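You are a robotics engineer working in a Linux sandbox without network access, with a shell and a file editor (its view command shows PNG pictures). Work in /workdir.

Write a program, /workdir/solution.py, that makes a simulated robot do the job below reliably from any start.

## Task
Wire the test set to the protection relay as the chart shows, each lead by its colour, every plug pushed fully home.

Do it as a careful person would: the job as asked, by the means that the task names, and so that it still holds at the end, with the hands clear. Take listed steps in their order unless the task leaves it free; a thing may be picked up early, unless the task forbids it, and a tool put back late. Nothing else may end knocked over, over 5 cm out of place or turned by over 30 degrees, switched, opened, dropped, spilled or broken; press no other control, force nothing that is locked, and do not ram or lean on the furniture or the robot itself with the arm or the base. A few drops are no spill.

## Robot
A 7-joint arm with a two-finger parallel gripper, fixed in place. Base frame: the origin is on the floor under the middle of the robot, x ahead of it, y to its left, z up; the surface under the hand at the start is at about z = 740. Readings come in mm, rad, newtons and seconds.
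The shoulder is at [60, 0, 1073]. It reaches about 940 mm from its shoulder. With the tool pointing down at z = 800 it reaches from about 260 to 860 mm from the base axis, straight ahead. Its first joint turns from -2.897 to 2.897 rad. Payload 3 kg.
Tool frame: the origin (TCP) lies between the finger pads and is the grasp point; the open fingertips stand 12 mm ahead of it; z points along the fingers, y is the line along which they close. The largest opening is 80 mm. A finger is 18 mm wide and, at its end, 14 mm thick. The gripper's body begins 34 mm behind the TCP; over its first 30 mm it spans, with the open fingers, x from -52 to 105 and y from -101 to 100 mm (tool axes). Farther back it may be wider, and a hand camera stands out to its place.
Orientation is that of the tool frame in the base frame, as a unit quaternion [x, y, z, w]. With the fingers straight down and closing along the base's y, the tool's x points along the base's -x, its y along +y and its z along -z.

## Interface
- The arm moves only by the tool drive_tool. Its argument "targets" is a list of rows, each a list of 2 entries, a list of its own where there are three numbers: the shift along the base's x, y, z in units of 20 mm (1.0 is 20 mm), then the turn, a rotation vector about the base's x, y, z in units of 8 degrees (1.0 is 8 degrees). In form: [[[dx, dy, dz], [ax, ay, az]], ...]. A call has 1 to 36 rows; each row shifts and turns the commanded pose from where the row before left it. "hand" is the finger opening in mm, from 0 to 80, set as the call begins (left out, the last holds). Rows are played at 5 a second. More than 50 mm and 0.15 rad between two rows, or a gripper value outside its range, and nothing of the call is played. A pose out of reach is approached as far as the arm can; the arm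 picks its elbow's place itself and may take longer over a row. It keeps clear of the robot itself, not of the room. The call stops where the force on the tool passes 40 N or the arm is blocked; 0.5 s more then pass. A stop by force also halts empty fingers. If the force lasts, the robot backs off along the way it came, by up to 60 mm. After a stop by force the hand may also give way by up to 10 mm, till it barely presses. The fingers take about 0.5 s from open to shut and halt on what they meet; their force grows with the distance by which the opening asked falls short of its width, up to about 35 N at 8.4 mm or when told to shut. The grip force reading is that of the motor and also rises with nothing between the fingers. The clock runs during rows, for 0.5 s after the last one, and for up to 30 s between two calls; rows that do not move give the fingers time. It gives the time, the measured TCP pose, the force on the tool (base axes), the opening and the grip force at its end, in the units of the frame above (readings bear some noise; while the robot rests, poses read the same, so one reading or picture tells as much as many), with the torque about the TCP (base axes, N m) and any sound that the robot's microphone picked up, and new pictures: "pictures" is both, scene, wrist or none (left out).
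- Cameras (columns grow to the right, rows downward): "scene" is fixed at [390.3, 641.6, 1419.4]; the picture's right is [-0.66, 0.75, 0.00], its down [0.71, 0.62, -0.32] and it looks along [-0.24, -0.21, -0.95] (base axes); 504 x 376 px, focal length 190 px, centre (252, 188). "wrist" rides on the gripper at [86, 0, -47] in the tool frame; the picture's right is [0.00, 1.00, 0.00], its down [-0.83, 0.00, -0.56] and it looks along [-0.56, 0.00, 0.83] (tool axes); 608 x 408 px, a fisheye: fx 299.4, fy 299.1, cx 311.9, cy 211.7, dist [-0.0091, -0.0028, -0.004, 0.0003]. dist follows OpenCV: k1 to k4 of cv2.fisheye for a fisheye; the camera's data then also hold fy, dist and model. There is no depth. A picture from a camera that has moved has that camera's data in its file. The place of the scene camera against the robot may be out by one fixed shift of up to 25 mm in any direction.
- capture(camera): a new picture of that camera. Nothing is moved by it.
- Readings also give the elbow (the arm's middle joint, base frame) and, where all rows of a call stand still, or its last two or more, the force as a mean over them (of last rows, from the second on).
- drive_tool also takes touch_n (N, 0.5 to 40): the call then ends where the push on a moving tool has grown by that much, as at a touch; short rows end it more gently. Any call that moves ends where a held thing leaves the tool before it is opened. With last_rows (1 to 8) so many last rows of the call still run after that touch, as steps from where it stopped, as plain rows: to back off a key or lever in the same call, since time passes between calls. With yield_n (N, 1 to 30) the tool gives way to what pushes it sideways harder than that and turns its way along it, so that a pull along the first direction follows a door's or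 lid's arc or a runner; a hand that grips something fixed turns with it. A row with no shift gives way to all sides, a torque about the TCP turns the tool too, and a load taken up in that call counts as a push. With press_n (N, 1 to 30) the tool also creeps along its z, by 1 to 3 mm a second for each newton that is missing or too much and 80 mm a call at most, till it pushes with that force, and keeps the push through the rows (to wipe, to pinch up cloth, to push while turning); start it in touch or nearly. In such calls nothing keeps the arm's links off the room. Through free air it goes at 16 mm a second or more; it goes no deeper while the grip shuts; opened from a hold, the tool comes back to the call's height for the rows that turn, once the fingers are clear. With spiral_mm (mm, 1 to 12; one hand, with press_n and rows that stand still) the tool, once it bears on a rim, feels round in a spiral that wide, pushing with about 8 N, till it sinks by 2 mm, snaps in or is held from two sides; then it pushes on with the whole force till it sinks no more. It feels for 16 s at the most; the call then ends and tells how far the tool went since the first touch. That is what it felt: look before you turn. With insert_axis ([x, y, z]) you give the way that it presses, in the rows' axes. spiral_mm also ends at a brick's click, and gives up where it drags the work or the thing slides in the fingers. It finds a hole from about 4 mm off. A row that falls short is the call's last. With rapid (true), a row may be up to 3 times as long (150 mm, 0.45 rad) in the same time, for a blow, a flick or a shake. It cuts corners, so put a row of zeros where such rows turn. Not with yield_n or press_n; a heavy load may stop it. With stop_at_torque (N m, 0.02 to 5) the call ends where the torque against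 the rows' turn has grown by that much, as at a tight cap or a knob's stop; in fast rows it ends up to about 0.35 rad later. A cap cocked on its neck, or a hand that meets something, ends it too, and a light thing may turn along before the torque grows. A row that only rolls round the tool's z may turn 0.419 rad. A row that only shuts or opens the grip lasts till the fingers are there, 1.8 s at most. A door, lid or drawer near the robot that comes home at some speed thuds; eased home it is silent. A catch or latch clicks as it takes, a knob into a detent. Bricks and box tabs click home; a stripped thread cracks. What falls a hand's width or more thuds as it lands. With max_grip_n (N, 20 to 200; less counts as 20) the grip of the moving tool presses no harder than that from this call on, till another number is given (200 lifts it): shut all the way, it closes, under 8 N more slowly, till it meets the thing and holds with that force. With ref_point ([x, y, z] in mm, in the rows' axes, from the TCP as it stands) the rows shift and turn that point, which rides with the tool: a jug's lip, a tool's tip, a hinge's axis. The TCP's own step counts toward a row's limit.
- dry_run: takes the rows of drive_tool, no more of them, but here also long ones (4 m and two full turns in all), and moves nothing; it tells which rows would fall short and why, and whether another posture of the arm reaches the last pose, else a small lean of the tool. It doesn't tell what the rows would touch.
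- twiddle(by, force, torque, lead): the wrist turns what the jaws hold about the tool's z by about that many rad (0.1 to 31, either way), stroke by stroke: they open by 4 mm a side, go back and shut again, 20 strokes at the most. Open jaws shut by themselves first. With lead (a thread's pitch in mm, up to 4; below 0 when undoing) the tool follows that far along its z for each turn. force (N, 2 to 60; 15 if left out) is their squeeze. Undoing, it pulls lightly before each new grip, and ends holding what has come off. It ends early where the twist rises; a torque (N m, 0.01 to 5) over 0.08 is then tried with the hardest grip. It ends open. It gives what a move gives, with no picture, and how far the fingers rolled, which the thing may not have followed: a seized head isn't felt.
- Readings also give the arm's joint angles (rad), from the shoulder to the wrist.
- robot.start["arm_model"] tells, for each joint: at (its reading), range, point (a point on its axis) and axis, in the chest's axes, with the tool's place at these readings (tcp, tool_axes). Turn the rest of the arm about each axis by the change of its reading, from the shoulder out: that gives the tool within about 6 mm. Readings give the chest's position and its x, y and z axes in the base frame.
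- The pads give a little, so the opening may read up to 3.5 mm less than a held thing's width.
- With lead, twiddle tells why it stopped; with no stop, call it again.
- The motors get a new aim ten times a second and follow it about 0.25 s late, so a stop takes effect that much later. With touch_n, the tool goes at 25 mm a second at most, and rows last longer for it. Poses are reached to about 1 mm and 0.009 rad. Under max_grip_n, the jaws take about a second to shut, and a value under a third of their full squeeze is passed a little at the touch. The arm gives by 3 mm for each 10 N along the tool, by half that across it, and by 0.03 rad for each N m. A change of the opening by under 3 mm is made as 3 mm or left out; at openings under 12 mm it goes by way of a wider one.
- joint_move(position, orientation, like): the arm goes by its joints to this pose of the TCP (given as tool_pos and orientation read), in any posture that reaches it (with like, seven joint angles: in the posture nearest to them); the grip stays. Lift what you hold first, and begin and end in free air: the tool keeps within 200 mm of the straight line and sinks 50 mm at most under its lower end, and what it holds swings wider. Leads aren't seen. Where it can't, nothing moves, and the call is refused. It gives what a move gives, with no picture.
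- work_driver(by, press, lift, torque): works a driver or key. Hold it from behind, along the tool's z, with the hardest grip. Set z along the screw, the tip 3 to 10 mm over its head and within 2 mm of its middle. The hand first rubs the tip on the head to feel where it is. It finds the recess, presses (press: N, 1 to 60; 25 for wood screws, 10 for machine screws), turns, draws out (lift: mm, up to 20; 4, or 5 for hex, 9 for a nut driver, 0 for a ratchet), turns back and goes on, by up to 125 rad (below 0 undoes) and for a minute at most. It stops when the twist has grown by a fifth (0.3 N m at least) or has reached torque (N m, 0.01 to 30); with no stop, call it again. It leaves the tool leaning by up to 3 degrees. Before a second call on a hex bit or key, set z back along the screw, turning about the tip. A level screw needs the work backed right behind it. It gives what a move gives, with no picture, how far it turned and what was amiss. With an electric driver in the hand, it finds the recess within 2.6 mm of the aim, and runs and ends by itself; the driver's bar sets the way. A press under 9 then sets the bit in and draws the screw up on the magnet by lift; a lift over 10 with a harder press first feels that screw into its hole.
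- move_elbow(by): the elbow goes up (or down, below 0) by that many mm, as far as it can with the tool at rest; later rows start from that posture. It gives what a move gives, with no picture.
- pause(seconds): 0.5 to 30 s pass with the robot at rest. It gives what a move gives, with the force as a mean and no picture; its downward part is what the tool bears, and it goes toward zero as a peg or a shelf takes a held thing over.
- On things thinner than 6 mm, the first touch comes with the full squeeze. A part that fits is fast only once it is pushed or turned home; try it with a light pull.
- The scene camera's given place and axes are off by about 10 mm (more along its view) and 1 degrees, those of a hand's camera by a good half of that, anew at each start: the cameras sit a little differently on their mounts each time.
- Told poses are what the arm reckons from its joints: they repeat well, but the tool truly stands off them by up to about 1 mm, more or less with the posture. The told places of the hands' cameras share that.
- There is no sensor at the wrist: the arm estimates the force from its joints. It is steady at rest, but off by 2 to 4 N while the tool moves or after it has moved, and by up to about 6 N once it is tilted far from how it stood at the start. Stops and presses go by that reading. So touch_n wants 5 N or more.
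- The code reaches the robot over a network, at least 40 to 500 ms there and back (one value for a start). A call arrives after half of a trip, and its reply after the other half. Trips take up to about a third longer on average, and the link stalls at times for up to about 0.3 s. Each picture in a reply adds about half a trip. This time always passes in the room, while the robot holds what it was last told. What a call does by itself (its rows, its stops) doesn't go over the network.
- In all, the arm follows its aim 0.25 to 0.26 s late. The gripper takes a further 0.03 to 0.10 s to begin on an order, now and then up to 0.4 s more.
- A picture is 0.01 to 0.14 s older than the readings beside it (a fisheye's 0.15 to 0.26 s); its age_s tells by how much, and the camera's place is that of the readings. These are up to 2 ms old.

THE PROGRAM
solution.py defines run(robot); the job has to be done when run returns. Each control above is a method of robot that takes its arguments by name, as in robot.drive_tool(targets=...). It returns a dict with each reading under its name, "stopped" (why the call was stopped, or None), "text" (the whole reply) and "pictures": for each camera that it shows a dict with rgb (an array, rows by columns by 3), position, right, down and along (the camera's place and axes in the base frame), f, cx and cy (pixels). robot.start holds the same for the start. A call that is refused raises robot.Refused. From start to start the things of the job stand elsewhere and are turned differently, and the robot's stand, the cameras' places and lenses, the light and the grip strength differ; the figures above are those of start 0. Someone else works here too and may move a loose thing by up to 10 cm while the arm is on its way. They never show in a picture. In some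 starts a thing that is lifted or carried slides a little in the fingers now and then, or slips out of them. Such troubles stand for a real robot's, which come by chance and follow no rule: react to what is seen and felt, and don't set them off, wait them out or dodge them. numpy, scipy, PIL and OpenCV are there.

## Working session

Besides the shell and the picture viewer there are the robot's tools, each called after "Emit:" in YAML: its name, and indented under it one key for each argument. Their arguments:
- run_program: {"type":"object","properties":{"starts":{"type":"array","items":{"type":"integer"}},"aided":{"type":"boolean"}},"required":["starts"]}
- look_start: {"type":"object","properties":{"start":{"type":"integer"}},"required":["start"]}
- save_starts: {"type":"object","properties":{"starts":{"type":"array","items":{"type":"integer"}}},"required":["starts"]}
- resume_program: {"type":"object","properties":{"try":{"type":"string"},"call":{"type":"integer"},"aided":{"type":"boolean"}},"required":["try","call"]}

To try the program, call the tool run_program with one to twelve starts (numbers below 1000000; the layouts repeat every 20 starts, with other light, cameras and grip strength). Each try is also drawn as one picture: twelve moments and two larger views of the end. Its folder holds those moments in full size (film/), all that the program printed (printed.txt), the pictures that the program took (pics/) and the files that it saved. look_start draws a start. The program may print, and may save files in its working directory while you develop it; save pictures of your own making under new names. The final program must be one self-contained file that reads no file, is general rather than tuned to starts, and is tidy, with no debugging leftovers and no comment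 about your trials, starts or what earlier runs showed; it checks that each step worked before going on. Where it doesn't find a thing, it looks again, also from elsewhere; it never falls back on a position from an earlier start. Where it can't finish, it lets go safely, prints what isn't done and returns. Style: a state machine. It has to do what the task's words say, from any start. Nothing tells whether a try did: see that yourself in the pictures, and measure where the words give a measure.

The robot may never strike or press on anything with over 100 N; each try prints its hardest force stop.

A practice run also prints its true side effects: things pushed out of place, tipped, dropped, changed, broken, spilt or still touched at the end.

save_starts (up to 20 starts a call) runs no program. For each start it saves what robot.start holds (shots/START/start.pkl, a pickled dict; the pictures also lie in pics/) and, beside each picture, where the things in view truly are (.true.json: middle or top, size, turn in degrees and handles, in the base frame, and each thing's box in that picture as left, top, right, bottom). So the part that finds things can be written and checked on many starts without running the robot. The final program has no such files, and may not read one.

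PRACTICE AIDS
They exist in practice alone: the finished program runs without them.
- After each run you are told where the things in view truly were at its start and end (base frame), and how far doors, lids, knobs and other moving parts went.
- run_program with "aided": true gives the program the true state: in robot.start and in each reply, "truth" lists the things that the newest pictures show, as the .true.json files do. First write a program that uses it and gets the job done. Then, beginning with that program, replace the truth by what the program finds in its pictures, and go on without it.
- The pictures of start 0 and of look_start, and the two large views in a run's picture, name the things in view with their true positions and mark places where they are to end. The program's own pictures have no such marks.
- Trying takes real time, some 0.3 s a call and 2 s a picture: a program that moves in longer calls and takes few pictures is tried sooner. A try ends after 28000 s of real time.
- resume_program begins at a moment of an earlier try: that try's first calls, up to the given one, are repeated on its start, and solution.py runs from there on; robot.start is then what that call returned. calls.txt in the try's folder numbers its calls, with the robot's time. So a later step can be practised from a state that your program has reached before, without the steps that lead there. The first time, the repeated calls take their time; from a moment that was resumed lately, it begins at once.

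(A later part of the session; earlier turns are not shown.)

```bash
cd /workdir; for s in 5 6 7 9 12 14 15 8 11 13; do echo == $s; grep -E "!!|touch \[|STOP|along" runs/013_start$s/notes.txt | cut -c1-175 | awk '/!!/&&!/chart/{n++} {print} n>=2{exit}'; done
```

```text
== 5
[7 18s] !! chart: red to 1, yellow to 3, blue to 5, black to 2, green to 6, white to 4
[16 44s] white (5, 1) [-114.1   22.1  -38.1] yaw -9 pitch 0 match 0.89 along -10.0 skew 0 tilt 12.0 gap 20 cost 0.2 pull 0
[24 62s] touch [-17.4   0.7  -0.7] end [ 0.6 -0.1  0.5] snap True gap 11.6 [-1.8, -0.3, 0.0]
[30 79s] white (5, 0) [-90.6  64.8 -37.9] yaw 39 pitch 0 match 0.89 along -10.0 skew 0 tilt 12.0 gap 20 cost 0.5 pull 0
[38 96s] touch [-4.9  0.2 -0.3] end [ 0.7  0.2 -0.1] snap True gap 11.6 [-21.3, -19.2, 7.6]
[44 114s] red None [-97.1 -80.6 -39.1] yaw 2 pitch 0 match 0.92 along -10.0 skew 0 tilt 12.0 gap 20 cost 0.1 pull 0
[56 141s] black (3, 1) [-101.1  122.7  -39.3] yaw -1 pitch -0 match 0.86 along -10.0 skew 0 tilt 12.0 gap 20 cost 0.1 pull 0
[64 158s] touch [-11.5  -0.3  -0.4] end [ 0.6 -0.1 -0.3] snap True gap 11.6 [-23.5, -16.5, 9.1]
[70 174s] black (3, 0) [-103.8  166.5  -39.2] yaw 49 pitch 0 match 0.86 along -10.0 skew 0 tilt 12.0 gap 20 cost 0.6 pull 0
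[78 192s] touch [-5.  -0.  -0.6] end [ 0.6  0.1 -0.4] snap True gap 11.9 [-20.6, -20.0, 5.8]
[84 208s] green (4, 1) [-152.3 -263.8  -38.2] yaw -13 pitch -0 match 0.91 along -10.0 skew 0 tilt 12.0 gap 20 cost 0.3 pull 0
[92 224s] touch [-10.1  -0.1  -1.6] end [ 1.8 -0.4 -0.3] snap True gap 11.6 [-25.1, -14.4, 5.7]
[98 241s] green (4, 0) [-101.1 -184.8  -38.9] yaw 13 pitch -1 match 0.90 along -10.0 skew 0 tilt 12.0 gap 20 cost 0.3 pull 0
[106 259s] touch [-11.7   0.1  -0.1] end [-0.2  0.1 -0.6] snap True gap 11.9 [-21.7, -18.5, 8.1]
[112 275s] blue (2, 1) [-102.3 -120.8  -37.2] yaw 42 pitch -8 match 0.91 along -1.0 skew 0 tilt 12.0 gap 20 cost 3.1 pull 0
[120 291s] touch [-5.4 -0.2 -0.3] end [ 0.4 -0.1 -0.4] snap True gap 11.9 [-24.9, -14.5, 8.3]
[126 307s] blue (2, 0) [-140.2 -101.4  -35.8] yaw 44 pitch 0 match 0.91 along -13.0 skew -0 tilt 12.0 gap 20 cost 1.5 pull 0
[134 329s] touch [-18.4   0.1  -1. ] end [ 0.8 -0.1  2.8] snap True gap 11.6 [-1.8, 0.7, 0.6]
[140 343s] yellow (1, 0) [-77.  234.2 -39.6] yaw -8 pitch -0 match 0.87 along -10.0 skew 0 tilt 12.0 gap 20 cost 0.2 pull 0
[148 359s] touch [-3.6  0.1 -0.4] end [ 1.1  0.3 -0.4] snap True gap 11.6 [-21.4, -20.9, 7.8]
[154 374s] yellow (1, 1) [-70.2 278.6 -40. ] yaw -6 pitch 0 match 0.88 along -10.0 skew 0 tilt 12.0 gap 20 cost 0.2 pull 0
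[162 396s] touch [-14.6   0.    0.1] end [ 1.2 -0.1  0.2] snap True gap 11.6 [-4.7, 0.8, 0.2]
[168 409s] red (0, 0) [-120.4  -70.9  -38.6] yaw -1 pitch 0 match 0.88 along -7.0 skew 8 tilt 12.0 gap 20 cost 5.7 pull 25
[174 418s] STOP stopped in row 19: the held thing left the tool; the commanded pose is now the measured one [-1.1, 3.1, 0.1]
[174 422s] !! red lead: the plug slipped in the fingers
[180 435s] red (0, 1) [-96.1 -26.1 -39.2] yaw -36 pitch -0 match 0.89 along -56.5 skew 3 tilt 16.0 gap 13 cost 10.6 pull 0
[189 452s] STOP stopped in row 3: the force on the tool passed its limit at 52 N (the readings are from after the stop); the commanded pose is now the measured one [-3.2, 3.0,
[194 463s] red (0, 1) [-97.6 -22.4 -38.7] yaw -35 pitch 2 match 0.88 along -86.5 skew 3 tilt 16.0 gap 13 cost 10.5 pull 0
[206 492s] red (0, 1) [-94.6 -20.1 -38.7] yaw -22 pitch 1 match 0.89 along -66.5 skew 2 tilt 16.0 gap 13 cost 9.9 pull 0
[218 522s] red (0, 1) [-110.6  -27.5  -38.9] yaw -17 pitch -0 match 0.91 along -13.0 skew 0 tilt 12.0 gap 17 cost 9.0 pull 38
[225 536s] !! red lead: the plug could not be brought to its socket
== 6
[11 31s] !! chart: red to 1, yellow to 3, blue to 5, black to 2, green to 6, white to 4
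[20 59s] white (5, 1) [-72.8   8.3 -38. ] yaw 6 pitch 1 match 0.88 along -10.0 skew 0 tilt 12.0 gap 20 cost 0.2 pull 0
[28 77s] touch [-11.7  -0.4   0. ] end [ 0.9 -0.5 -0.5] snap True gap 11.9 [-19.9, -18.0, 6.3]
[34 97s] white (5, 0) [-69.6  55.5 -38. ] yaw 26 pitch 1 match 0.86 along -10.0 skew 0 tilt 12.0 gap 20 cost 0.4 pull 0
[42 116s] touch [-16.8  -0.4  -0.3] end [0.8 0.2 0.3] snap True gap 11.6 [-2.3, -1.0, 3.0]
[48 135s] blue (2, 1) [-123.6 -156.   -38.8] yaw 4 pitch -2 match 0.91 along -10.0 skew 0 tilt 12.0 gap 20 cost 0.2 pull 0
[56 153s] touch [-9.  -0.1  0.6] end [ 1.8 -0.4 -1. ] snap True gap 11.9 [-20.3, -18.3, 6.2]
[62 174s] blue (2, 0) [-103.2 -105.1  -39.3] yaw -1 pitch 0 match 0.93 along -136.5 skew 37 tilt 16.0 gap 13 cost 13.0 pull 0
[74 210s] blue (2, 0) [-177.1 -110.3  -39. ] yaw 16 pitch -0 match 0.90 along -13.0 skew 0 tilt 12.0 gap 17 cost 6.0 pull 16
[83 232s] touch [-4.1  0.4 -0.1] end [ 1.2  0.1 -0.4] snap True gap 11.6 [-19.5, -22.1, 7.7]
[89 251s] green (4, 1) [-116.2 -201.1  -39.1] yaw -57 pitch -0 match 0.94 along -7.0 skew 16 tilt 12.0 gap 26 cost 2.4 pull 0
[97 270s] touch [-11.9  -0.3  -0.2] end [-0.5 -0.4 -0.4] snap True gap 11.9 [-23.3, -17.1, 6.6]
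[103 290s] green (4, 0) [-112.2 -155.2  -27.9] yaw -77 pitch -3 match 0.86 along -1.0 skew 0 tilt 12.0 gap 20 cost 5.8 pull 0
[111 324s] touch [-24.7  -0.4  -0.5] end [-24.3   0.    5.5] snap False gap 11.6 [-8.4, -3.8, 0.5]
[111 324s] !! green lead: the plug did not go home
[120 350s] green (4, 0) [-150.7   83.6  -37.8] yaw 18 pitch 0 match 0.84 along -10.0 skew 0 tilt 12.0 gap 20 cost 0.8 pull 0
[128 368s] touch [-11.9  -0.   -0.5] end [ 1.4  0.2 -0.6] snap True gap 11.6 [-20.4, -21.6, 8.2]
[134 386s] red None [-74.7 -95.5 -39.2] yaw -2 pitch 0 match 0.90 along -191.5 skew -39 tilt 16.0 gap 13 cost 12.4 pull 0
[148 424s] black (3, 1) [-111.5  146.1  -40.7] yaw 1 pitch 1 match 0.85 along -10.0 skew 0 tilt 12.0 gap 20 cost 0.2 pull 0
[156 444s] touch [-3.6  0.1 -0.3] end [ 1.3 -0.4 -0.5] snap True gap 11.6 [-20.8, -22.5, 9.7]
[162 463s] black (3, 0) [-77.8 106.9 -39.9] yaw 69 pitch 1 match 0.79 along -186.5 skew -52 tilt 16.0 gap 13 cost 12.1 pull 0
[173 488s] STOP stopped in row 8: the force on the tool passed its limit at 48 N (the readings are from after the stop); the commanded pose is now the measured one [11.5, -8.8
[177 506s] yellow (1, 0) [-63.  234.4 -40.9] yaw -7 pitch 1 match 0.86 along -10.0 skew 0 tilt 12.0 gap 20 cost 0.2 pull 0
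[182 517s] !! yellow lead: the plug could not be brought to its socket
== 7
[7 22s] !! chart: red to 1, yellow to 3, blue to 5, black to 2, green to 6, white to 4
[17 54s] white (5, 1) [-62.2  31.9 -35.1] yaw 9 pitch 0 match 0.89 along -10.0 skew 0 tilt 12.0 gap 20 cost 0.2 pull 0
[25 76s] touch [-18.8   0.9  -0.1] end [ 0.3 -2.1  3.5] snap True gap 11.4 [-1.8, -0.8, -0.4]
[31 96s] white (5, 0) [-49.9  81.2 -36. ] yaw 28 pitch -0 match 0.88 along -10.0 skew 0 tilt 12.0 gap 20 cost 0.4 pull 0
[39 118s] touch [-18.6  -0.2   0.3] end [ 0.5 -1.9  3.3] snap True gap 11.4 [-1.0, -2.1, 0.5]
[45 140s] yellow (1, 0) [-82.5 313.5 -39.6] yaw -6 pitch -1 match 0.85 along -10.0 skew 0 tilt 12.0 gap 20 cost 0.2 pull 0
[53 161s] touch [-18.7   0.5  -0. ] end [ 0.2 -1.9  0.1] snap True gap 11.4 [-1.9, -1.5, -0.4]
[59 181s] yellow (1, 1) [-67.8 271.8 -38. ] yaw 56 pitch -2 match 0.86 along -5.0 skew -45 tilt 20.0 gap 44 cost 8.3 pull 0
[67 205s] touch [-27.4   0.1   0.2] end [-8.4 -2.  -0.1] snap True gap 11.4 [-2.1, -1.8, 1.0]
[67 205s] !! yellow lead: the plug did not go home
[77 241s] yellow (1, 1) [-205.8 -144.4  -35.9] yaw -32 pitch 2 match 0.79 along -10.0 skew 0 tilt 12.0 gap 20 cost 0.6 pull 0
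[81 251s] !! yellow lead: the fingers shut to 16 mm, not on the lead alone
== 9
[7 17s] !! chart: red to 1, yellow to 3, blue to 5, black to 2, green to 6, white to 4
[16 42s] red (0, 0) [-94.6 -25.5 -40. ] yaw -13 pitch -1 match 0.90 along -10.0 skew 0 tilt 12.0 gap 20 cost 0.3 pull 0
[24 59s] touch [-10.   -0.1  -0.4] end [ 0.7 -0.3 -0.3] snap True gap 11.4 [-17.0, -25.1, 8.2]
[30 76s] red (0, 1) [-90.4 -68.5 -39.9] yaw -36 pitch -1 match 0.91 along -10.0 skew 0 tilt 12.0 gap 20 cost 0.5 pull 0
[38 92s] touch [-7.5 -0.1 -0.5] end [ 0.5 -0.4 -0.3] snap True gap 11.4 [-21.1, -18.3, 5.4]
[44 109s] white (5, 1) [-70.4  26.5 -37.3] yaw -9 pitch -3 match 0.88 along -10.0 skew 0 tilt 12.0 gap 20 cost 0.2 pull 0
[52 129s] touch [-18.    0.2  -0.6] end [ 0.6 -0.2  1.1] snap True gap 11.7 [0.0, -1.1, -0.2]
[58 146s] white (5, 0) [-67.4  69.3 -39. ] yaw 34 pitch 0 match 0.85 along -10.0 skew -8 tilt 12.0 gap 23 cost 0.8 pull 0
[66 163s] touch [-15.   -0.5  -0.4] end [ 2.2 -0.2  0.4] snap True gap 11.4 [-2.4, 0.0, -0.5]
[72 178s] blue (2, 1) [-116.3 -186.4  -40.1] yaw 25 pitch -0 match 0.92 along -10.0 skew 0 tilt 12.0 gap 20 cost 0.4 pull 0
[80 194s] touch [-3.3 -0.5 -0.2] end [ 2.2 -0.3 -0.4] snap True gap 11.4 [-25.2, -17.4, 8.1]
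[86 211s] black None [-100.6  113.6  -39.3] yaw -34 pitch -0 match 0.83 along -10.0 skew 0 tilt 12.0 gap 20 cost 0.5 pull 0
[98 239s] black None [-79.3 151.2 -39. ] yaw -37 pitch -2 match 0.81 along -13.0 skew 16 tilt 20.0 gap 25 cost 3.4 pull 0
[110 268s] blue (2, 0) [ -67.7 -120.2  -40.1] yaw -10 pitch -0 match 0.92 along -10.0 skew 8 tilt 12.0 gap 23 cost 1.9 pull 0
[118 289s] touch [-17.3  -0.6  -0.7] end [ 0.1 -0.2 -0.1] snap True gap 11.4 [-2.5, -1.9, 0.3]
[124 306s] black (3, 1) [-137.2   63.4  -37.6] yaw -26 pitch -0 match 0.83 along -10.0 skew 0 tilt 12.0 gap 20 cost 1.2 pull 26
[133 324s] touch [-10.6  -0.3  -0.8] end [ 0.9 -0.3 -0.7] snap True gap 11.4 [-22.1, -18.0, 8.9]
[139 342s] black (3, 0) [-76.4  53.4 -39.9] yaw 24 pitch -0 match 0.83 along -241.5 skew -28 tilt 16.0 gap 13 cost 13.4 pull 0
[148 363s] STOP stopped in row 4: the force on the tool passed its limit at 45 N (the readings are from after the stop); the commanded pose is now the measured one [1.6, 5.3, 
[153 377s] black (3, 0) [-21.1  17.8 -42.8] yaw 51 pitch 2 match 0.77 along -226.5 skew -132 tilt 16.0 gap 13 cost 13.7 pull 0
[157 386s] !! black lead: the fingers shut to 0 mm, not on the lead alone
[163 403s] black (3, 0) [-23.6  17.3 -39.9] yaw 49 pitch -2 match 0.83 along -106.5 skew -96 tilt 16.0 gap 13 cost 12.5 pull 0
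[175 433s] green (4, 0) [-101.5 -253.7  -40.3] yaw -85 pitch -0 match 0.92 along -13.0 skew -8 tilt 12.0 gap 23 cost 2.8 pull 0
[183 466s] touch [-23.   -0.    0.6] end [-23.1   1.7   6.7] snap False gap 11.4 [-8.3, -5.3, -1.0]
[183 466s] !! green lead: the plug did not go home
== 12
[7 18s] !! chart: red to 1, yellow to 3, blue to 5, black to 2, green to 6, white to 4
[16 43s] green (4, 1) [ -94.7 -269.3  -38.6] yaw 31 pitch -0 match 0.93 along -10.0 skew 0 tilt 12.0 gap 20 cost 0.4 pull 0
[24 59s] touch [-5.1  0.5  0.2] end [ 1.8 -0.2 -0.4] snap True gap 11.5 [-12.7, 22.5, 3.9]
[30 75s] white None [-68.8  49.9 -38.5] yaw 13 pitch 1 match 0.89 along -10.0 skew 0 tilt 12.0 gap 20 cost 0.3 pull 0
[42 104s] green (4, 0) [ -52.7 -315.7  -38.5] yaw -2 pitch -1 match 0.89 along -13.0 skew 8 tilt 12.0 gap 23 cost 0.9 pull 0
[50 123s] touch [-13.    0.3  -0.2] end [ 0.3  0.3 -0.5] snap True gap 11.5 [-18.4, 21.8, 6.8]
[56 141s] yellow None [-107.1  247.5  -39.7] yaw 34 pitch -2 match 0.87 along -10.0 skew 0 tilt 12.0 gap 20 cost 0.5 pull 0
[69 173s] black (3, 1) [-100.9  145.5  -39.7] yaw -10 pitch 0 match 0.87 along -10.0 skew 0 tilt 12.0 gap 20 cost 0.2 pull 0
[77 191s] touch [-15.5  -0.3   0.1] end [ 1.5 -0.2  0.2] snap True gap 11.5 [-2.3, 2.3, 1.3]
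[83 208s] black (3, 0) [-83.5 188.1 -39.6] yaw 50 pitch -0 match 0.88 along -5.0 skew -35 tilt 20.0 gap 36 cost 5.8 pull 0
[91 224s] touch [-7.4  0.9 -0.8] end [-2.5  0.6 -0.7] snap True gap 11.8 [-19.8, 23.4, 6.7]
[97 240s] red (0, 0) [-112.5  -80.9  -39.1] yaw 1 pitch 0 match 0.89 along -7.0 skew 0 tilt 12.0 gap 20 cost 4.8 pull 17
[100 246s] !! red lead: the hand met something on its way down
[105 262s] blue (2, 0) [ -94.6 -142.1  -38.9] yaw 14 pitch -0 match 0.89 along -1.0 skew 8 tilt 12.0 gap 23 cost 1.5 pull 0
[113 281s] touch [-3.8  0.3 -0.2] end [ 1.2  0.6 -0. ] snap True gap 11.5 [-20.6, 22.5, 7.0]
[119 298s] blue (2, 1) [ -35.5 -232.   -39. ] yaw -67 pitch 0 match 0.89 along -136.5 skew 28 tilt 16.0 gap 20 cost 13.2 pull 0
[137 347s] blue (2, 1) [-185.6   31.8  -33. ] yaw -51 pitch 3 match 0.87 along -106.5 skew -23 tilt 16.0 gap 13 cost 11.0 pull 0
[155 385s] blue (2, 1) [-253.7  105.7  -27.9] yaw -64 pitch -1 match 0.86 along -10.0 skew 0 tilt 12.0 gap 20 cost 1.1 pull 13
[164 421s] touch [-25.6   0.6   0.1] end [-21.7   1.6  -4.1] snap False gap 11.2 [-6.5, 5.2, 1.4]
[164 421s] !! blue lead: the plug did not go home
== 14
[7 18s] !! chart: red to 1, yellow to 3, blue to 5, black to 2, green to 6, white to 4
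[16 43s] white (5, 1) [-59.6   1.8 -37.5] yaw 7 pitch 0 match 0.91 along -10.0 skew 0 tilt 12.0 gap 20 cost 0.2 pull 0
[24 60s] touch [-4.1  0.2 -0.6] end [ 0.7 -0.4 -0.6] snap True gap 11.8 [-22.2, -17.0, 6.0]
[30 76s] white (5, 0) [-63.8  46.2 -37.9] yaw 19 pitch 0 match 0.88 along -10.0 skew 0 tilt 12.0 gap 20 cost 0.3 pull 0
[38 92s] touch [-7.   0.1 -0.2] end [ 1.1  0.3 -0.5] snap True gap 11.8 [-21.2, -18.8, 4.8]
[44 109s] red (0, 1) [-155.1  -58.2  -39.3] yaw -16 pitch 0 match 0.91 along -10.0 skew 0 tilt 12.0 gap 20 cost 0.3 pull 0
[52 125s] touch [-5.   0.3 -0.1] end [ 1.   0.1 -0.4] snap True gap 11.8 [-22.2, -18.1, 2.1]
[58 142s] red (0, 0) [-78.7  28.6 -38.8] yaw 10 pitch 0 match 0.91 along -7.0 skew 0 tilt 12.0 gap 20 cost 6.8 pull 0
[66 160s] touch [-15.3  -0.1  -0.3] end [-7.4  0.5 -0.3] snap True gap 11.8 [-2.2, -2.2, -0.2]
[72 176s] yellow (1, 0) [-109.   202.6  -38.7] yaw -0 pitch 0 match 0.86 along -10.0 skew 0 tilt 12.0 gap 20 cost 0.7 pull 19
[81 193s] touch [-11.1  -0.3  -0.3] end [ 0.6 -0.1 -0.3] snap True gap 11.8 [-19.1, -23.5, 6.4]
[87 210s] yellow (1, 1) [-107.4  248.6  -39.6] yaw -2 pitch -0 match 0.86 along -10.0 skew 0 tilt 12.0 gap 20 cost 0.1 pull 0
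[95 229s] touch [-10.7  -0.   -0.1] end [ 1.4 -0.1 -0.5] snap True gap 11.8 [-22.0, -17.5, 6.9]
[101 245s] green (4, 1) [ -87.8 -243.7  -38.5] yaw -15 pitch -0 match 0.93 along -10.0 skew 8 tilt 12.0 gap 23 cost 0.5 pull 0
[109 260s] touch [-11.1   0.3  -0.1] end [ 0.3  0.1 -0.3] snap True gap 11.8 [-26.9, -16.4, 5.4]
[115 277s] green (4, 0) [ -82.1 -301.8  -39. ] yaw -14 pitch -0 match 0.91 along -10.0 skew 8 tilt 12.0 gap 23 cost 0.5 pull 0
[123 295s] touch [-9.8  0.  -0.5] end [ 1.5 -0.  -0.4] snap True gap 11.8 [-20.7, -20.8, 5.9]
[129 311s] black (3, 1) [-110.7  122.1  -39.8] yaw -1 pitch -0 match 0.86 along 21.0 skew 0 tilt 12.0 gap 16 cost 8.3 pull 0
[139 327s] STOP stopped in row 4: the force on the tool passed its limit at 56 N (the readings are from after the stop); the commanded pose is now the measured one [19.2, -4.7
[141 329s] STOP stopped in row 4: the force on the tool passed its limit at 46 N (the readings are from after the stop); the commanded pose is now the measured one [1.8, -1.9,
[144 338s] blue (2, 1) [-118.4 -171.1  -35.6] yaw -17 pitch -3 match 0.85 along -13.0 skew 25 tilt 12.0 gap 31 cost 5.3 pull 33
[151 352s] !! blue lead: the plug could not be brought to its socket
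[159 372s] blue (2, 1) [-138.1 -205.   -38.5] yaw 1 pitch 0 match 0.93 along -10.0 skew 0 tilt 12.0 gap 20 cost 0.1 pull 0
[165 383s] !! blue lead: the plug could not be brought to its socket
== 15
[7 18s] !! chart: red to 1, yellow to 3, blue to 5, black to 2, green to 6, white to 4
[17 47s] green (4, 1) [ -64.4 -264.2  -39.1] yaw -21 pitch 0 match 0.93 along -10.0 skew 0 tilt 12.0 gap 20 cost 0.3 pull 0
[25 63s] touch [-16.6  -0.4  -0.3] end [0.6 0.1 0.4] snap True gap 11.6 [-1.9, -0.2, 1.7]
[31 81s] green (4, 0) [ -78.6 -306.9  -39.2] yaw -17 pitch -0 match 0.91 along -10.0 skew 0 tilt 12.0 gap 20 cost 0.6 pull 0
[39 101s] touch [-15.3  -0.   -1.2] end [ 1.2  0.3 -0.2] snap True gap 11.6 [-2.5, -0.9, 3.5]
[45 117s] blue None [ -51.8 -139.1  -38.7] yaw -4 pitch -0 match 0.93 along -10.0 skew 0 tilt 12.0 gap 20 cost 0.2 pull 0
[54 133s] STOP stopped in row 4: the force on the tool passed its limit at 48 N (the readings are from after the stop); the commanded pose is now the measured one [9.5, 15.9, 
[58 147s] white (5, 0) [-120.9   42.   -37.6] yaw 1 pitch 0 match 0.89 along -10.0 skew 0 tilt 12.0 gap 20 cost 1.9 pull 0
[66 163s] touch [-3.7  0.1 -0.3] end [ 1.2  0.1 -0.3] snap True gap 11.6 [-29.2, 0.3, 9.2]
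[72 181s] white (5, 1) [-93.5 114.  -37.5] yaw 15 pitch 2 match 0.89 along -26.0 skew 8 tilt 12.0 gap 23 cost 8.7 pull 0
[84 211s] white (5, 1) [-126.1  115.1  -38.1] yaw 19 pitch 1 match 0.89 along -10.0 skew 0 tilt 12.0 gap 20 cost 0.3 pull 0
[90 224s] !! white lead: the plug could not be brought to its socket
[99 250s] white (5, 1) [-131.2 -232.3  -37.7] yaw -36 pitch 0 match 0.90 along -10.0 skew 0 tilt 12.0 gap 20 cost 0.9 pull 0
[105 261s] !! white lead: the plug could not be brought to its socket
== 8
[7 20s] !! chart: red to 1, yellow to 3, blue to 5, black to 2, green to 6, white to 4
[17 51s] black None [-79.7 205.5 -39.3] yaw -2 pitch 0 match 0.89 along -10.0 skew 0 tilt 12.0 gap 20 cost 0.1 pull 0
[21 58s] STOP stopped in row 1: the force on the tool passed its limit at 40 N (the readings are from after the stop); the commanded pose is now the measured one [-1.1, 1.9, 1
[22 59s] STOP stopped in row 4: the held thing left the tool; the commanded pose is now the measured one [1.3, -0.1, 0.2]
[29 82s] black None [-81.3 204.  -39.4] yaw -2 pitch 0 match 0.90 along -10.0 skew 0 tilt 12.0 gap 20 cost 0.1 pull 0
[41 113s] red (0, 0) [-128.   -21.4  -40.1] yaw 18 pitch 0 match 0.93 along -10.0 skew 0 tilt 12.0 gap 20 cost 0.3 pull 0
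[49 133s] touch [-3.7  0.4  0.1] end [ 1.4  0.5 -0.2] snap True gap 11.6 [-18.3, -21.4, 6.8]
[55 152s] red (0, 1) [-109.2  -63.1  -39.1] yaw -54 pitch 0 match 0.93 along -10.0 skew 0 tilt 12.0 gap 20 cost 0.7 pull 0
[63 171s] touch [-9.8  0.9 -0.4] end [ 1.3  0.6 -0.2] snap True gap 11.6 [-21.4, -18.2, 7.0]
[69 191s] blue (2, 1) [ -68.5 -186.3  -39.5] yaw 10 pitch -0 match 0.91 along -10.0 skew 0 tilt 12.0 gap 20 cost 0.2 pull 0
[77 211s] touch [-16.1   0.1   0. ] end [1.1 0.6 0.1] snap True gap 11.8 [-2.3, 0.7, -1.4]
[83 228s] black None [-84.9 161.1 -39.1] yaw -1 pitch -0 match 0.90 along -10.0 skew 0 tilt 12.0 gap 20 cost 0.2 pull 0
[95 258s] blue (2, 0) [ -51.4 -140.8  -39.7] yaw -5 pitch 0 match 0.92 along -10.0 skew 0 tilt 20.0 gap 19 cost 1.0 pull 0
[103 284s] touch [-17.9  -0.3  -0.6] end [ 3.8  0.4 -0.1] snap True gap 11.6 [-3.6, -3.4, -1.1]
[109 303s] yellow (1, 0) [-66.7 337.7 -39.6] yaw 6 pitch 0 match 0.87 along -10.0 skew 0 tilt 20.0 gap 19 cost 1.0 pull 0
[117 322s] touch [-9.5  0.1 -0.3] end [ 0.6  0.6 -0.3] snap True gap 11.6 [-20.0, -24.4, 8.2]
[123 342s] yellow (1, 1) [-58.8 293.4 -39.1] yaw 38 pitch 1 match 0.86 along -46.5 skew -20 tilt 16.0 gap 20 cost 11.3 pull 0
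[136 380s] yellow (1, 1) [-84.7 294.7 -39.8] yaw 37 pitch -1 match 0.86 along -10.0 skew -25 tilt 20.0 gap 30 cost 3.4 pull 0
[144 402s] touch [-19.3  -0.4   0.2] end [-0.2  0.3 -0.3] snap True gap 11.6 [-4.1, -0.9, -1.1]
[150 419s] green None [ -87.  -184.1  -38.9] yaw -74 pitch -3 match 0.89 along -166.5 skew 58 tilt 16.0 gap 13 cost 11.6 pull 0
[162 452s] white (5, 1) [-79.1  37.6 -38. ] yaw -12 pitch 1 match 0.90 along -1.0 skew 8 tilt 12.0 gap 23 cost 2.1 pull 0
[170 471s] touch [-4.3  0.4 -0.3] end [ 1.3  0.6 -0.4] snap True gap 11.6 [-25.6, -16.3, 6.9]
[176 488s] white (5, 0) [-38.   90.6 -38.3] yaw -16 pitch -0 match 0.91 along -13.0 skew 25 tilt 20.0 gap 30 cost 4.4 pull 0
[184 510s] touch [-16.9   0.3  -0.6] end [ 4.5 -0.2 -0.5] snap True gap 11.6 [-3.2, -0.9, -0.9]
[190 525s] green (4, 1) [-146.5 -225.5  -39.2] yaw -49 pitch -0 match 0.93 along -10.0 skew 0 tilt 12.0 gap 20 cost 0.6 pull 0
[198 544s] touch [-9.8  0.  -0.7] end [ 4.3 -0.7 -0.4] snap True gap 11.8 [-19.5, -14.9, 6.8]
[204 561s] green (4, 0) [-98.4 -48.4 -38.7] yaw 40 pitch -3 match 0.85 along -66.5 skew 4 tilt 16.0 gap 13 cost 9.9 pull 0
[217 595s] green (4, 0) [-152.1 -112.3  -38.8] yaw 42 pitch 1 match 0.92 along -10.0 skew 0 tilt 12.0 gap 20 cost 0.5 pull 0
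[225 617s] touch [-18.3   0.3   0. ] end [ 2.   0.1 -1.2] snap True gap 11.6 [-5.1, -2.0, 1.3]
[231 632s] black (3, 0) [-140.3  166.   -39.6] yaw 4 pitch 0 match 0.91 along -10.0 skew 0 tilt 12.0 gap 20 cost 0.7 pull 15
[240 652s] touch [-4.5  0.  -0.2] end [ 0.7  0.3 -0.2] snap True gap 11.6 [-19.3, -21.0, 9.1]
[246 668s] black (3, 1) [-57.4 126.7 -40.1] yaw 33 pitch -0 match 0.84 along -146.5 skew -36 tilt 16.0 gap 13 cost 11.1 pull 0
[259 703s] black (3, 1) [-149.6  104.6  -39.7] yaw -22 pitch 0 match 0.89 along -13.0 skew -8 tilt 12.0 gap 23 cost 3.4 pull 42
[268 725s] touch [-4.3  0.1 -0.7] end [ 1.5 -0.3 -0.7] snap True gap 11.6 [-20.3, -19.3, 6.1]
[275 740s] !! All six leads are wired as the chart shows, every plug home.
== 11
[7 20s] !! chart: red to 1, yellow to 3, blue to 5, black to 2, green to 6, white to 4
[17 49s] white (5, 1) [-72.5  22.6 -38.1] yaw 15 pitch -0 match 0.87 along -10.0 skew 0 tilt 12.0 gap 20 cost 0.3 pull 0
[25 69s] touch [-3.2 -0.4 -0.1] end [ 2.4 -0.3 -0.4] snap True gap 11.8 [-28.5, 0.9, 8.4]
[31 88s] white (5, 0) [-83.1  66.3 -37.8] yaw 39 pitch 0 match 0.87 along -10.0 skew 0 tilt 12.0 gap 20 cost 0.5 pull 0
[39 106s] touch [-4.9 -0.2 -0.2] end [ 0.9 -0.3 -0.4] snap True gap 11.6 [-29.3, 2.5, 7.5]
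[45 126s] black (3, 1) [-110.6  145.2  -38.9] yaw 8 pitch -0 match 0.85 along -10.0 skew 0 tilt 12.0 gap 20 cost 0.2 pull 0
[53 144s] touch [-9.9 -0.2 -0.3] end [ 0.8 -0.5 -0.5] snap True gap 11.6 [-28.8, 0.1, 5.7]
[59 162s] black (3, 0) [-114.5  189.4  -37.5] yaw 54 pitch 0 match 0.86 along -10.0 skew 0 tilt 12.0 gap 20 cost 0.7 pull 0
[67 181s] touch [-11.   -0.   -0.1] end [ 1.8  0.  -0.2] snap True gap 11.6 [-29.2, -4.2, 9.3]
[73 200s] yellow (1, 0) [-86.2 238.6 -39.6] yaw 13 pitch -1 match 0.84 along -10.0 skew 0 tilt 12.0 gap 20 cost 0.2 pull 0
[81 218s] touch [-5.4 -0.1 -0.3] end [ 0.7 -0.  -0.5] snap True gap 11.7 [-29.1, -3.9, 6.4]
[87 236s] yellow (1, 1) [-95.6 282.9 -40.5] yaw 13 pitch -1 match 0.84 along -10.0 skew 0 tilt 12.0 gap 20 cost 0.2 pull 0
[95 258s] touch [-17.6   0.2  -0.6] end [ 0.9 -0.3  0.3] snap True gap 11.6 [-1.6, -1.7, 0.1]
[102 276s] red (0, 1) [-136.5  -75.9  -38.8] yaw 27 pitch -0 match 0.90 along -13.0 skew 8 tilt 12.0 gap 23 cost 2.4 pull 24
[111 296s] touch [-11.7  -0.7  -0.3] end [ 0.1 -0.3 -0.3] snap True gap 11.6 [-28.3, 1.4, 8.7]
[118 316s] red (0, 0) [-122.1   26.4  -38.3] yaw 26 pitch -0 match 0.91 along -186.5 skew 54 tilt 16.0 gap 13 cost 12.6 pull 0
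[131 354s] red (0, 0) [-184.2   -2.4  -37.4] yaw 80 pitch 1 match 0.91 along -7.0 skew 0 tilt 12.0 gap 20 cost 2.6 pull 12
[140 378s] touch [-17.6   0.1   0.2] end [-0.9 -0.2 -0.2] snap True gap 11.6 [-2.0, -1.0, -1.0]
[146 393s] blue (2, 1) [ -83.1 -224.7  -37.9] yaw 5 pitch -2 match 0.90 along 21.0 skew 0 tilt 12.0 gap 16 cost 9.9 pull 0
[159 424s] green (4, 1) [ -59.5 -255.5  -39. ] yaw -21 pitch -0 match 0.91 along -10.0 skew 8 tilt 20.0 gap 22 cost 1.4 pull 0
[167 441s] touch [-4.9 -0.3  0.1] end [ 0.5 -0.4 -0.5] snap True gap 11.6 [-28.1, 5.3, 7.0]
[173 458s] green (4, 0) [ -63.3 -301.3  -39.2] yaw -13 pitch 0 match 0.89 along -10.0 skew 0 tilt 12.0 gap 20 cost 0.3 pull 0
[181 478s] touch [-10.    0.1  -0.2] end [ 0.8 -0.1 -0.6] snap True gap 11.8 [-29.8, 2.0, 5.9]
[187 493s] blue (2, 0) [-124.4   21.8  -38.6] yaw 43 pitch -2 match 0.88 along -156.5 skew -5 tilt 16.0 gap 13 cost 11.6 pull 0
[200 528s] blue (2, 0) [-189.5  -46.8  -37.3] yaw 52 pitch -0 match 0.94 along -10.0 skew 0 tilt 12.0 gap 20 cost 2.3 pull 27
[209 550s] touch [-6.8  0.2 -0.7] end [ 0.4 -0.1 -0.2] snap True gap 11.6 [-28.7, 0.5, 6.4]
[216 566s] blue (2, 1) [ -24.9 -124.3  -39.3] yaw -9 pitch 1 match 0.87 along -196.5 skew -52 tilt 16.0 gap 13 cost 12.7 pull 0
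[229 610s] blue (2, 1) [-262.    80.8  -37.2] yaw -109 pitch -0 match 0.92 along -10.0 skew 16 tilt 12.0 gap 26 cost 2.1 pull 0
[237 632s] touch [-5.2 -0.2 -0.2] end [ 0.1 -0.2 -0.2] snap True gap 11.6 [-29.0, 4.7, 5.0]
[244 647s] !! All six leads are wired as the chart shows, every plug home.
== 13
[7 19s] !! chart: red to 1, yellow to 3, blue to 5, black to 2, green to 6, white to 4
[16 45s] red (0, 0) [-103.8  -17.6  -38.7] yaw -12 pitch -0 match 0.91 along -10.0 skew 0 tilt 12.0 gap 20 cost 0.2 pull 0
[24 66s] touch [-16.5  -0.6  -0.3] end [ 0.6 -0.4 -0. ] snap True gap 11.5 [-2.0, -3.4, 0.1]
[30 83s] red (0, 1) [-99.3 -55.8 -39.3] yaw -35 pitch 0 match 0.91 along -10.0 skew 0 tilt 12.0 gap 20 cost 0.5 pull 0
[38 103s] touch [-17.4  -0.5  -0.3] end [ 1.5 -0.1 -0. ] snap True gap 11.5 [-0.8, -0.9, -1.4]
[44 121s] blue None [ -98.  -155.1  -38.8] yaw 14 pitch -0 match 0.93 along -10.0 skew 0 tilt 12.0 gap 20 cost 0.3 pull 0
[56 150s] white (5, 1) [-71.9  24.7 -35.7] yaw -8 pitch -6 match 0.88 along -10.0 skew 0 tilt 12.0 gap 20 cost 0.2 pull 0
[64 169s] touch [-19.4  -1.    0. ] end [-0.1  0.1  2. ] snap True gap 11.8 [-1.2, -0.9, 2.0]
[70 185s] white (5, 0) [-73.2  68.5 -36.8] yaw 35 pitch 1 match 0.87 along -7.0 skew 0 tilt 12.0 gap 20 cost 0.6 pull 0
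[78 205s] touch [-18.6  -0.3  -0.6] end [0.5 0.  2.4] snap True gap 11.5 [-1.8, 0.2, -1.3]
[84 222s] green (4, 0) [ -91.  -235.8  -38.9] yaw 4 pitch -0 match 0.92 along -10.0 skew 0 tilt 12.0 gap 20 cost 0.2 pull 0
[92 240s] touch [-11.5  -0.2  -0.3] end [ 1.2 -0.3 -0.6] snap True gap 11.5 [-20.6, -21.4, 5.6]
[98 257s] green (4, 1) [ -88.  -273.9  -38.6] yaw -59 pitch 0 match 0.92 along -1.0 skew 25 tilt 12.0 gap 31 cost 3.7 pull 0
[106 274s] touch [-9.6 -0.3 -0.1] end [ 4.5 -1.5 -0.7] snap True gap 11.5 [-17.1, -11.3, 5.6]
[112 290s] yellow (1, 1) [-97.6 267.2 -38.8] yaw 21 pitch 0 match 0.87 along -10.0 skew 0 tilt 12.0 gap 20 cost 0.3 pull 0
[120 310s] touch [-2.5 -1.2 -0.2] end [ 2.1 -1.5 -0.3] snap True gap 11.5 [-20.2, -18.4, 5.1]
[126 327s] yellow (1, 0) [-91.7 203.7 -35.8] yaw 57 pitch -1 match 0.88 along -146.5 skew 0 tilt 16.0 gap 13 cost 12.5 pull 0
[138 362s] yellow (1, 0) [-205.5   76.3  -38.6] yaw 99 pitch -1 match 0.83 along -13.0 skew 0 tilt 12.0 gap 20 cost 6.8 pull 0
[146 382s] touch [-8.  -0.1  0.3] end [-0.1 -0.4  0.1] snap True gap 11.2 [-19.0, -21.6, 5.0]
[152 398s] black (3, 1) [-146.4  118.1  -38.3] yaw 66 pitch -0 match 0.86 along -10.0 skew 0 tilt 12.0 gap 20 cost 2.0 pull 0
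[157 410s] !! black lead: the plug could not be brought to its socket
[165 430s] black (3, 1) [-139.6  -74.4  -19.2] yaw 2 pitch 15 match 0.76 along -7.0 skew 0 tilt 12.0 gap 20 cost 1.1 pull 18
[176 458s] touch [-16.2   0.5  -0.2] end [-9.9 -2.  -3. ] snap False gap 11.5 [-23.2, -17.6, 11.2]
[176 458s] !! black lead: the plug did not go home
```

```bash
cd /workdir && sed -n 44,58p runs/013_start15/calls.txt | cut -c1-330; grep -E "^\[(4[5-9]|5[0-8]) " runs/013_start15/notes.txt | cut -c1-260; echo; sed -n 180,192p runs/013_start5/calls.txt | cut -c1-330;  grep -E "^\[(18[0-9]|19[0-4]) " runs/013_start5/notes.txt | cut -c1-260
```

```text
44 109.9 s drive_tool
45 116.8 s drive_tool
46 118.7 s drive_tool
47 119.8 s drive_tool
48 122.8 s drive_tool
49 123.9 s drive_tool
50 127.2 s drive_tool
51 129.4 s drive_tool
52 131.3 s drive_tool
53 132.7 s drive_tool
54 133.9 s drive_tool
55 134.0 s capture
56 136.2 s drive_tool
57 138.7 s drive_tool
58 147.0 s drive_tool
[45 117s] blue None [ -51.8 -139.1  -38.7] yaw -4 pitch -0 match 0.93 along -10.0 skew 0 tilt 12.0 gap 20 cost 0.2 pull 0
[45 117s] grasp
[48 123s] short 1.4 gap 20.0 [-0.5, -1.4, 1.0]
[49 124s] shut 11.6
[49 124s] put_down
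[49 124s] to [-157. -180.  -39.] 0
[50 127s] left [ 1. -0. 26.] 11.6 [3.9, 0.0, 1.2]
[51 129s] let_go
[53 133s] survey
[54 133s] STOP stopped in row 4: the force on the tool passed its limit at 48 N (the readings are from after the stop); the commanded pose is now the measured one [9.5, 15.9, -8.3]
[57 139s] red [-100.0, -46.0, -39.0] 12 match 0.93 cost 1.2 False
[57 139s] red [-102.0, -89.0, -39.0] 6 match 0.93 cost 0.2 False
[57 139s] yellow [-57.0, 222.0, -39.0] 5 match 0.86 cost 0.2 False
[57 139s] yellow [-66.0, 265.0, -39.0] 8 match 0.84 cost 0.2 False
[57 139s] blue [-108.0, -171.0, -39.0] -17 match 0.93 cost 8.7 True
[57 139s] blue [-131.0, -182.0, -39.0] -20 match 0.92 cost 12.3 True
[57 139s] black [-82.0, 132.0, -39.0] -9 match 0.84 cost 1.0 True
[57 139s] black [-75.0, 171.0, -39.0] -5 match 0.83 cost 0.2 True
[57 139s] white [-10.0, -207.0, -39.0] 86 match 0.92 None False
[57 139s] white [-122.0, 42.0, -37.0] 1 match 0.89 cost 2.9 False
[57 139s] look_closely
[58 147s] white (5, 0) [-120.9   42.   -37.6] yaw 1 pitch 0 match 0.89 along -10.0 skew 0 tilt 12.0 gap 20 cost 1.9 pull 0
[58 147s] grasp

180 434.8 s drive_tool
181 437.6 s drive_tool
182 438.6 s drive_tool
183 441.6 s drive_tool
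184 442.8 s drive_tool
185 447.4 s drive_tool
186 449.1 s drive_tool
187 450.3 s drive_tool
188 451.7 s drive_tool
189 452.9 s drive_tool
190 453.1 s capture
191 455.2 s drive_tool
192 457.5 s joint_move
[180 435s] red (0, 1) [-96.1 -26.1 -39.2] yaw -36 pitch -0 match 0.89 along -56.5 skew 3 tilt 16.0 gap 13 cost 10.6 pull 0
[180 435s] grasp
[183 442s] short 0.6 gap 13.0 [-0.2, 1.8, 3.9]
[184 443s] shut 2.7
[184 443s] put_down
[184 443s] to [-181.   48.  -43.] -38
[185 447s] left [ 8. -1. 20.] 2.7 [3.7, 0.6, -0.4]
[186 449s] let_go
[188 452s] survey
[189 452s] STOP stopped in row 3: the force on the tool passed its limit at 52 N (the readings are from after the stop); the commanded pose is now the measured one [-3.2, 3.0, 0.8]
[193 459s] red [-66.0, 47.0, -37.0] -6 match 0.91 cost 15.0 False
[193 459s] red [-98.0, -22.0, -39.0] -35 match 0.88 cost 10.4 False
[193 459s] look_closely
[194 463s] red (0, 1) [-97.6 -22.4 -38.7] yaw -35 pitch 2 match 0.88 along -86.5 skew 3 tilt 16.0 gap 13 cost 10.5 pull 0
[194 463s] grasp
```

```bash
cd /workdir; ls; wc -l src/*; cat src/a_head.py src/g_arm.py
```

```text
__pycache__
my
pics
runs
shots
solution.py
src
start0
  100 src/a_head.py
   69 src/b_view.py
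  118 src/c_cases.py
  344 src/d_plugs.py
   67 src/e_chart.py
  236 src/f_grasp.py
   80 src/g_arm.py
  448 src/h_job.py
   30 src/z_collect.py
   29 src/z_dev.py
 1521 total
"""Wire a current injection test set to a protection relay as its hook-up chart shows.

Lengths are in mm and angles in degrees, in the robot's base frame, unless said otherwise.
Only the hand camera is used; its true place on the hand is measured at the start.
"""
from dataclasses import dataclass, replace
from functools import cached_property
from itertools import combinations, permutations, product

import cv2
import numpy as np
from scipy.optimize import least_squares
from scipy.spatial.distance import cdist
from scipy.spatial.transform import Rotation

# The leads, in the order of the test set's sockets and of the chart's rows.
COLOURS = ("red", "yellow", "blue", "black", "green", "white")

# The two instruments have the same case, with a row of six sockets in its upright front.
BENCH_Z = 740.0
SOCKET_HEIGHT = 45.0
SOCKET_PITCH = 38.0
RING_RADIUS = 11.8
HOLE_RADIUS = 4.4
CASE_HALF_WIDTH = 128.0
CASE_DEPTH = 150.0
CASE_HEIGHT = 90.0

# The free part of the bench, from the middle between the two rows of sockets.
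WORK_DEPTH = 355.0
WORK_HALF_WIDTH = 430.0

UP = np.array([0.0, 0.0, 1.0])


# ---------------------------------------------------------------- geometry

def heading(yaw):
    """The level unit vector at this angle from the base's x."""
    a = np.radians(yaw)
    return np.stack([np.cos(a), np.sin(a), np.zeros_like(a)], -1)


def bearing(v):
    return float(np.degrees(np.arctan2(v[1], v[0])))


def wrap(angle):
    return (angle + 180.0) % 360.0 - 180.0


def frame(yaw, pitch=0.0):
    """Axes (ahead, left, up) as columns; a positive pitch raises the first."""
    return Rotation.from_euler("ZY", [yaw, -pitch], degrees=True).as_matrix()


def hand_axes(yaw, tilt):
    """Tool axes: fingers down and leaning by tilt toward yaw, the camera behind them."""
    return frame(yaw, tilt) * [-1.0, 1.0, -1.0]


def grid(*axes):
    return np.stack(np.meshgrid(*axes, indexing="ij"), -1).reshape(-1, len(axes)).astype(float)


@dataclass
class Case:
    """An instrument: the middle of its row of sockets and the way that plugs go in."""
    centre: np.ndarray
    yaw: float

    @cached_property
    def axes(self):
        return frame(self.yaw)

    def at(self, ahead, left, up):
        return self.centre + np.stack(np.broadcast_arrays(ahead, left, up), -1) @ self.axes.T

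    def socket(self, index):
        return self.at(0.0, (2.5 - index) * SOCKET_PITCH, 0.0)

    def local(self, points):
        return (points - self.centre) @ self.axes

    def corners(self, margin=0.0):
        half = CASE_HALF_WIDTH + margin
        return self.at(*grid([-margin, CASE_DEPTH + margin], [-half, half],
                             [4.0 - SOCKET_HEIGHT - margin, CASE_HEIGHT - SOCKET_HEIGHT + margin]).T)

    def distance(self, points):
        """How far the points are from the case."""
        p = self.local(points)
        out = np.stack([np.abs(p[..., 0] - CASE_DEPTH / 2) - CASE_DEPTH / 2, np.abs(p[..., 1]) - CASE_HALF_WIDTH,
                        p[..., 2] - (CASE_HEIGHT - SOCKET_HEIGHT)], -1)
        return np.linalg.norm(np.maximum(out, 0.0), axis=-1) + np.minimum(out.max(-1), 0.0)


def between(one, other):
    """The frame in the middle between two cases' rows of sockets."""
    return Case((one.centre + other.centre) / 2, one.yaw + wrap(other.yaw - one.yaw) / 2)

# ---------------------------------------------------------------- the arm

STILL = [[0.0, 0.0, 0.0], [0.0, 0.0, 0.0]]


class Arm:
    """Straight moves of the tool through given poses, and the newest readings."""

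    def __init__(self, robot):
        self.robot = robot
        self.reply = robot.start

    @property
    def position(self):
        return np.array(self.reply["tool_pos"], float)

    @property
    def axes(self):
        return Rotation.from_quat(self.reply["orientation"]).as_matrix()

    @property
    def gap(self):
        return self.reply["finger_gap"]

    def drive(self, rows, **options):
        self.reply = self.robot.drive_tool(targets=rows, **options)
        return not self.reply["stopped"]

    def rows_to(self, poses, step):
        position, axes, rows = self.position, self.axes, []
        for goal, goal_axes in poses:
            goal_axes = axes if goal_axes is None else goal_axes
            shift = goal - position
            turn = Rotation.from_matrix(goal_axes @ axes.T).as_rotvec(degrees=True)
            count = int(np.ceil(max(np.linalg.norm(shift) / step, np.linalg.norm(turn) / 7.5, 1)))
            rows += [[(shift / count / 20).tolist(), (turn / count / 8).tolist()]] * count
            position, axes = goal, goal_axes
        return rows

    def move(self, *poses, step=40.0, settle=0, **options):
        """Go through the poses (position, axes or None) at step mm a row. True if the tool got there."""
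        rows = self.rows_to(poses, step) + [STILL] * settle
        while len(rows) > 36:
            if not self.drive(rows[:30], **{k: v for k, v in options.items() if k != "pictures"}):
                return False
            rows = rows[30:]
        return self.drive(rows, **options) and np.linalg.norm(self.position - poses[-1][0]) < 4

    def swing_to(self, position, axes):
        """Go by the joints, in free air, into the posture with the elbow up."""
        turn = np.radians(bearing(position))
        roll = np.radians(-wrap(bearing(axes[:, 1]) - 90 - bearing(position)))
        try:
            self.reply = self.robot.joint_move(position=position.tolist(), like=[turn, 0.3, 0.0, 2.1, 0.0, 0.7, roll],
                                               orientation=Rotation.from_matrix(axes).as_quat().tolist())
        except self.robot.Refused:
            self.move((position, axes))

    def elbow_astray(self):
        joints = self.reply["joint angles"]
        return abs(joints[2]) > 0.7 or abs(wrap(np.degrees(joints[0]) - bearing(self.position))) > 40

    def heard(self, sound):
        return any(line.startswith("heard") and sound in line for line in self.reply["text"].splitlines())

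    def push(self, way, force, **options):
        """Press along way with this force. True if something snapped in."""
        self.drive([STILL] * 9, press_n=force, insert_axis=way.tolist(), **options)
        return self.heard("snap")

    def set_gap(self, gap):
        self.drive([STILL] * 2, hand=gap)

    def picture_from(self, *poses, **options):
        self.move(*poses, settle=2, pictures="wrist", **options)
        if self.reply["stopped"] or "wrist" not in (self.reply.get("pictures") or {}):
            self.reply = {**self.reply, **self.robot.capture(camera="wrist")}
        return self.reply["pictures"]["wrist"]
```

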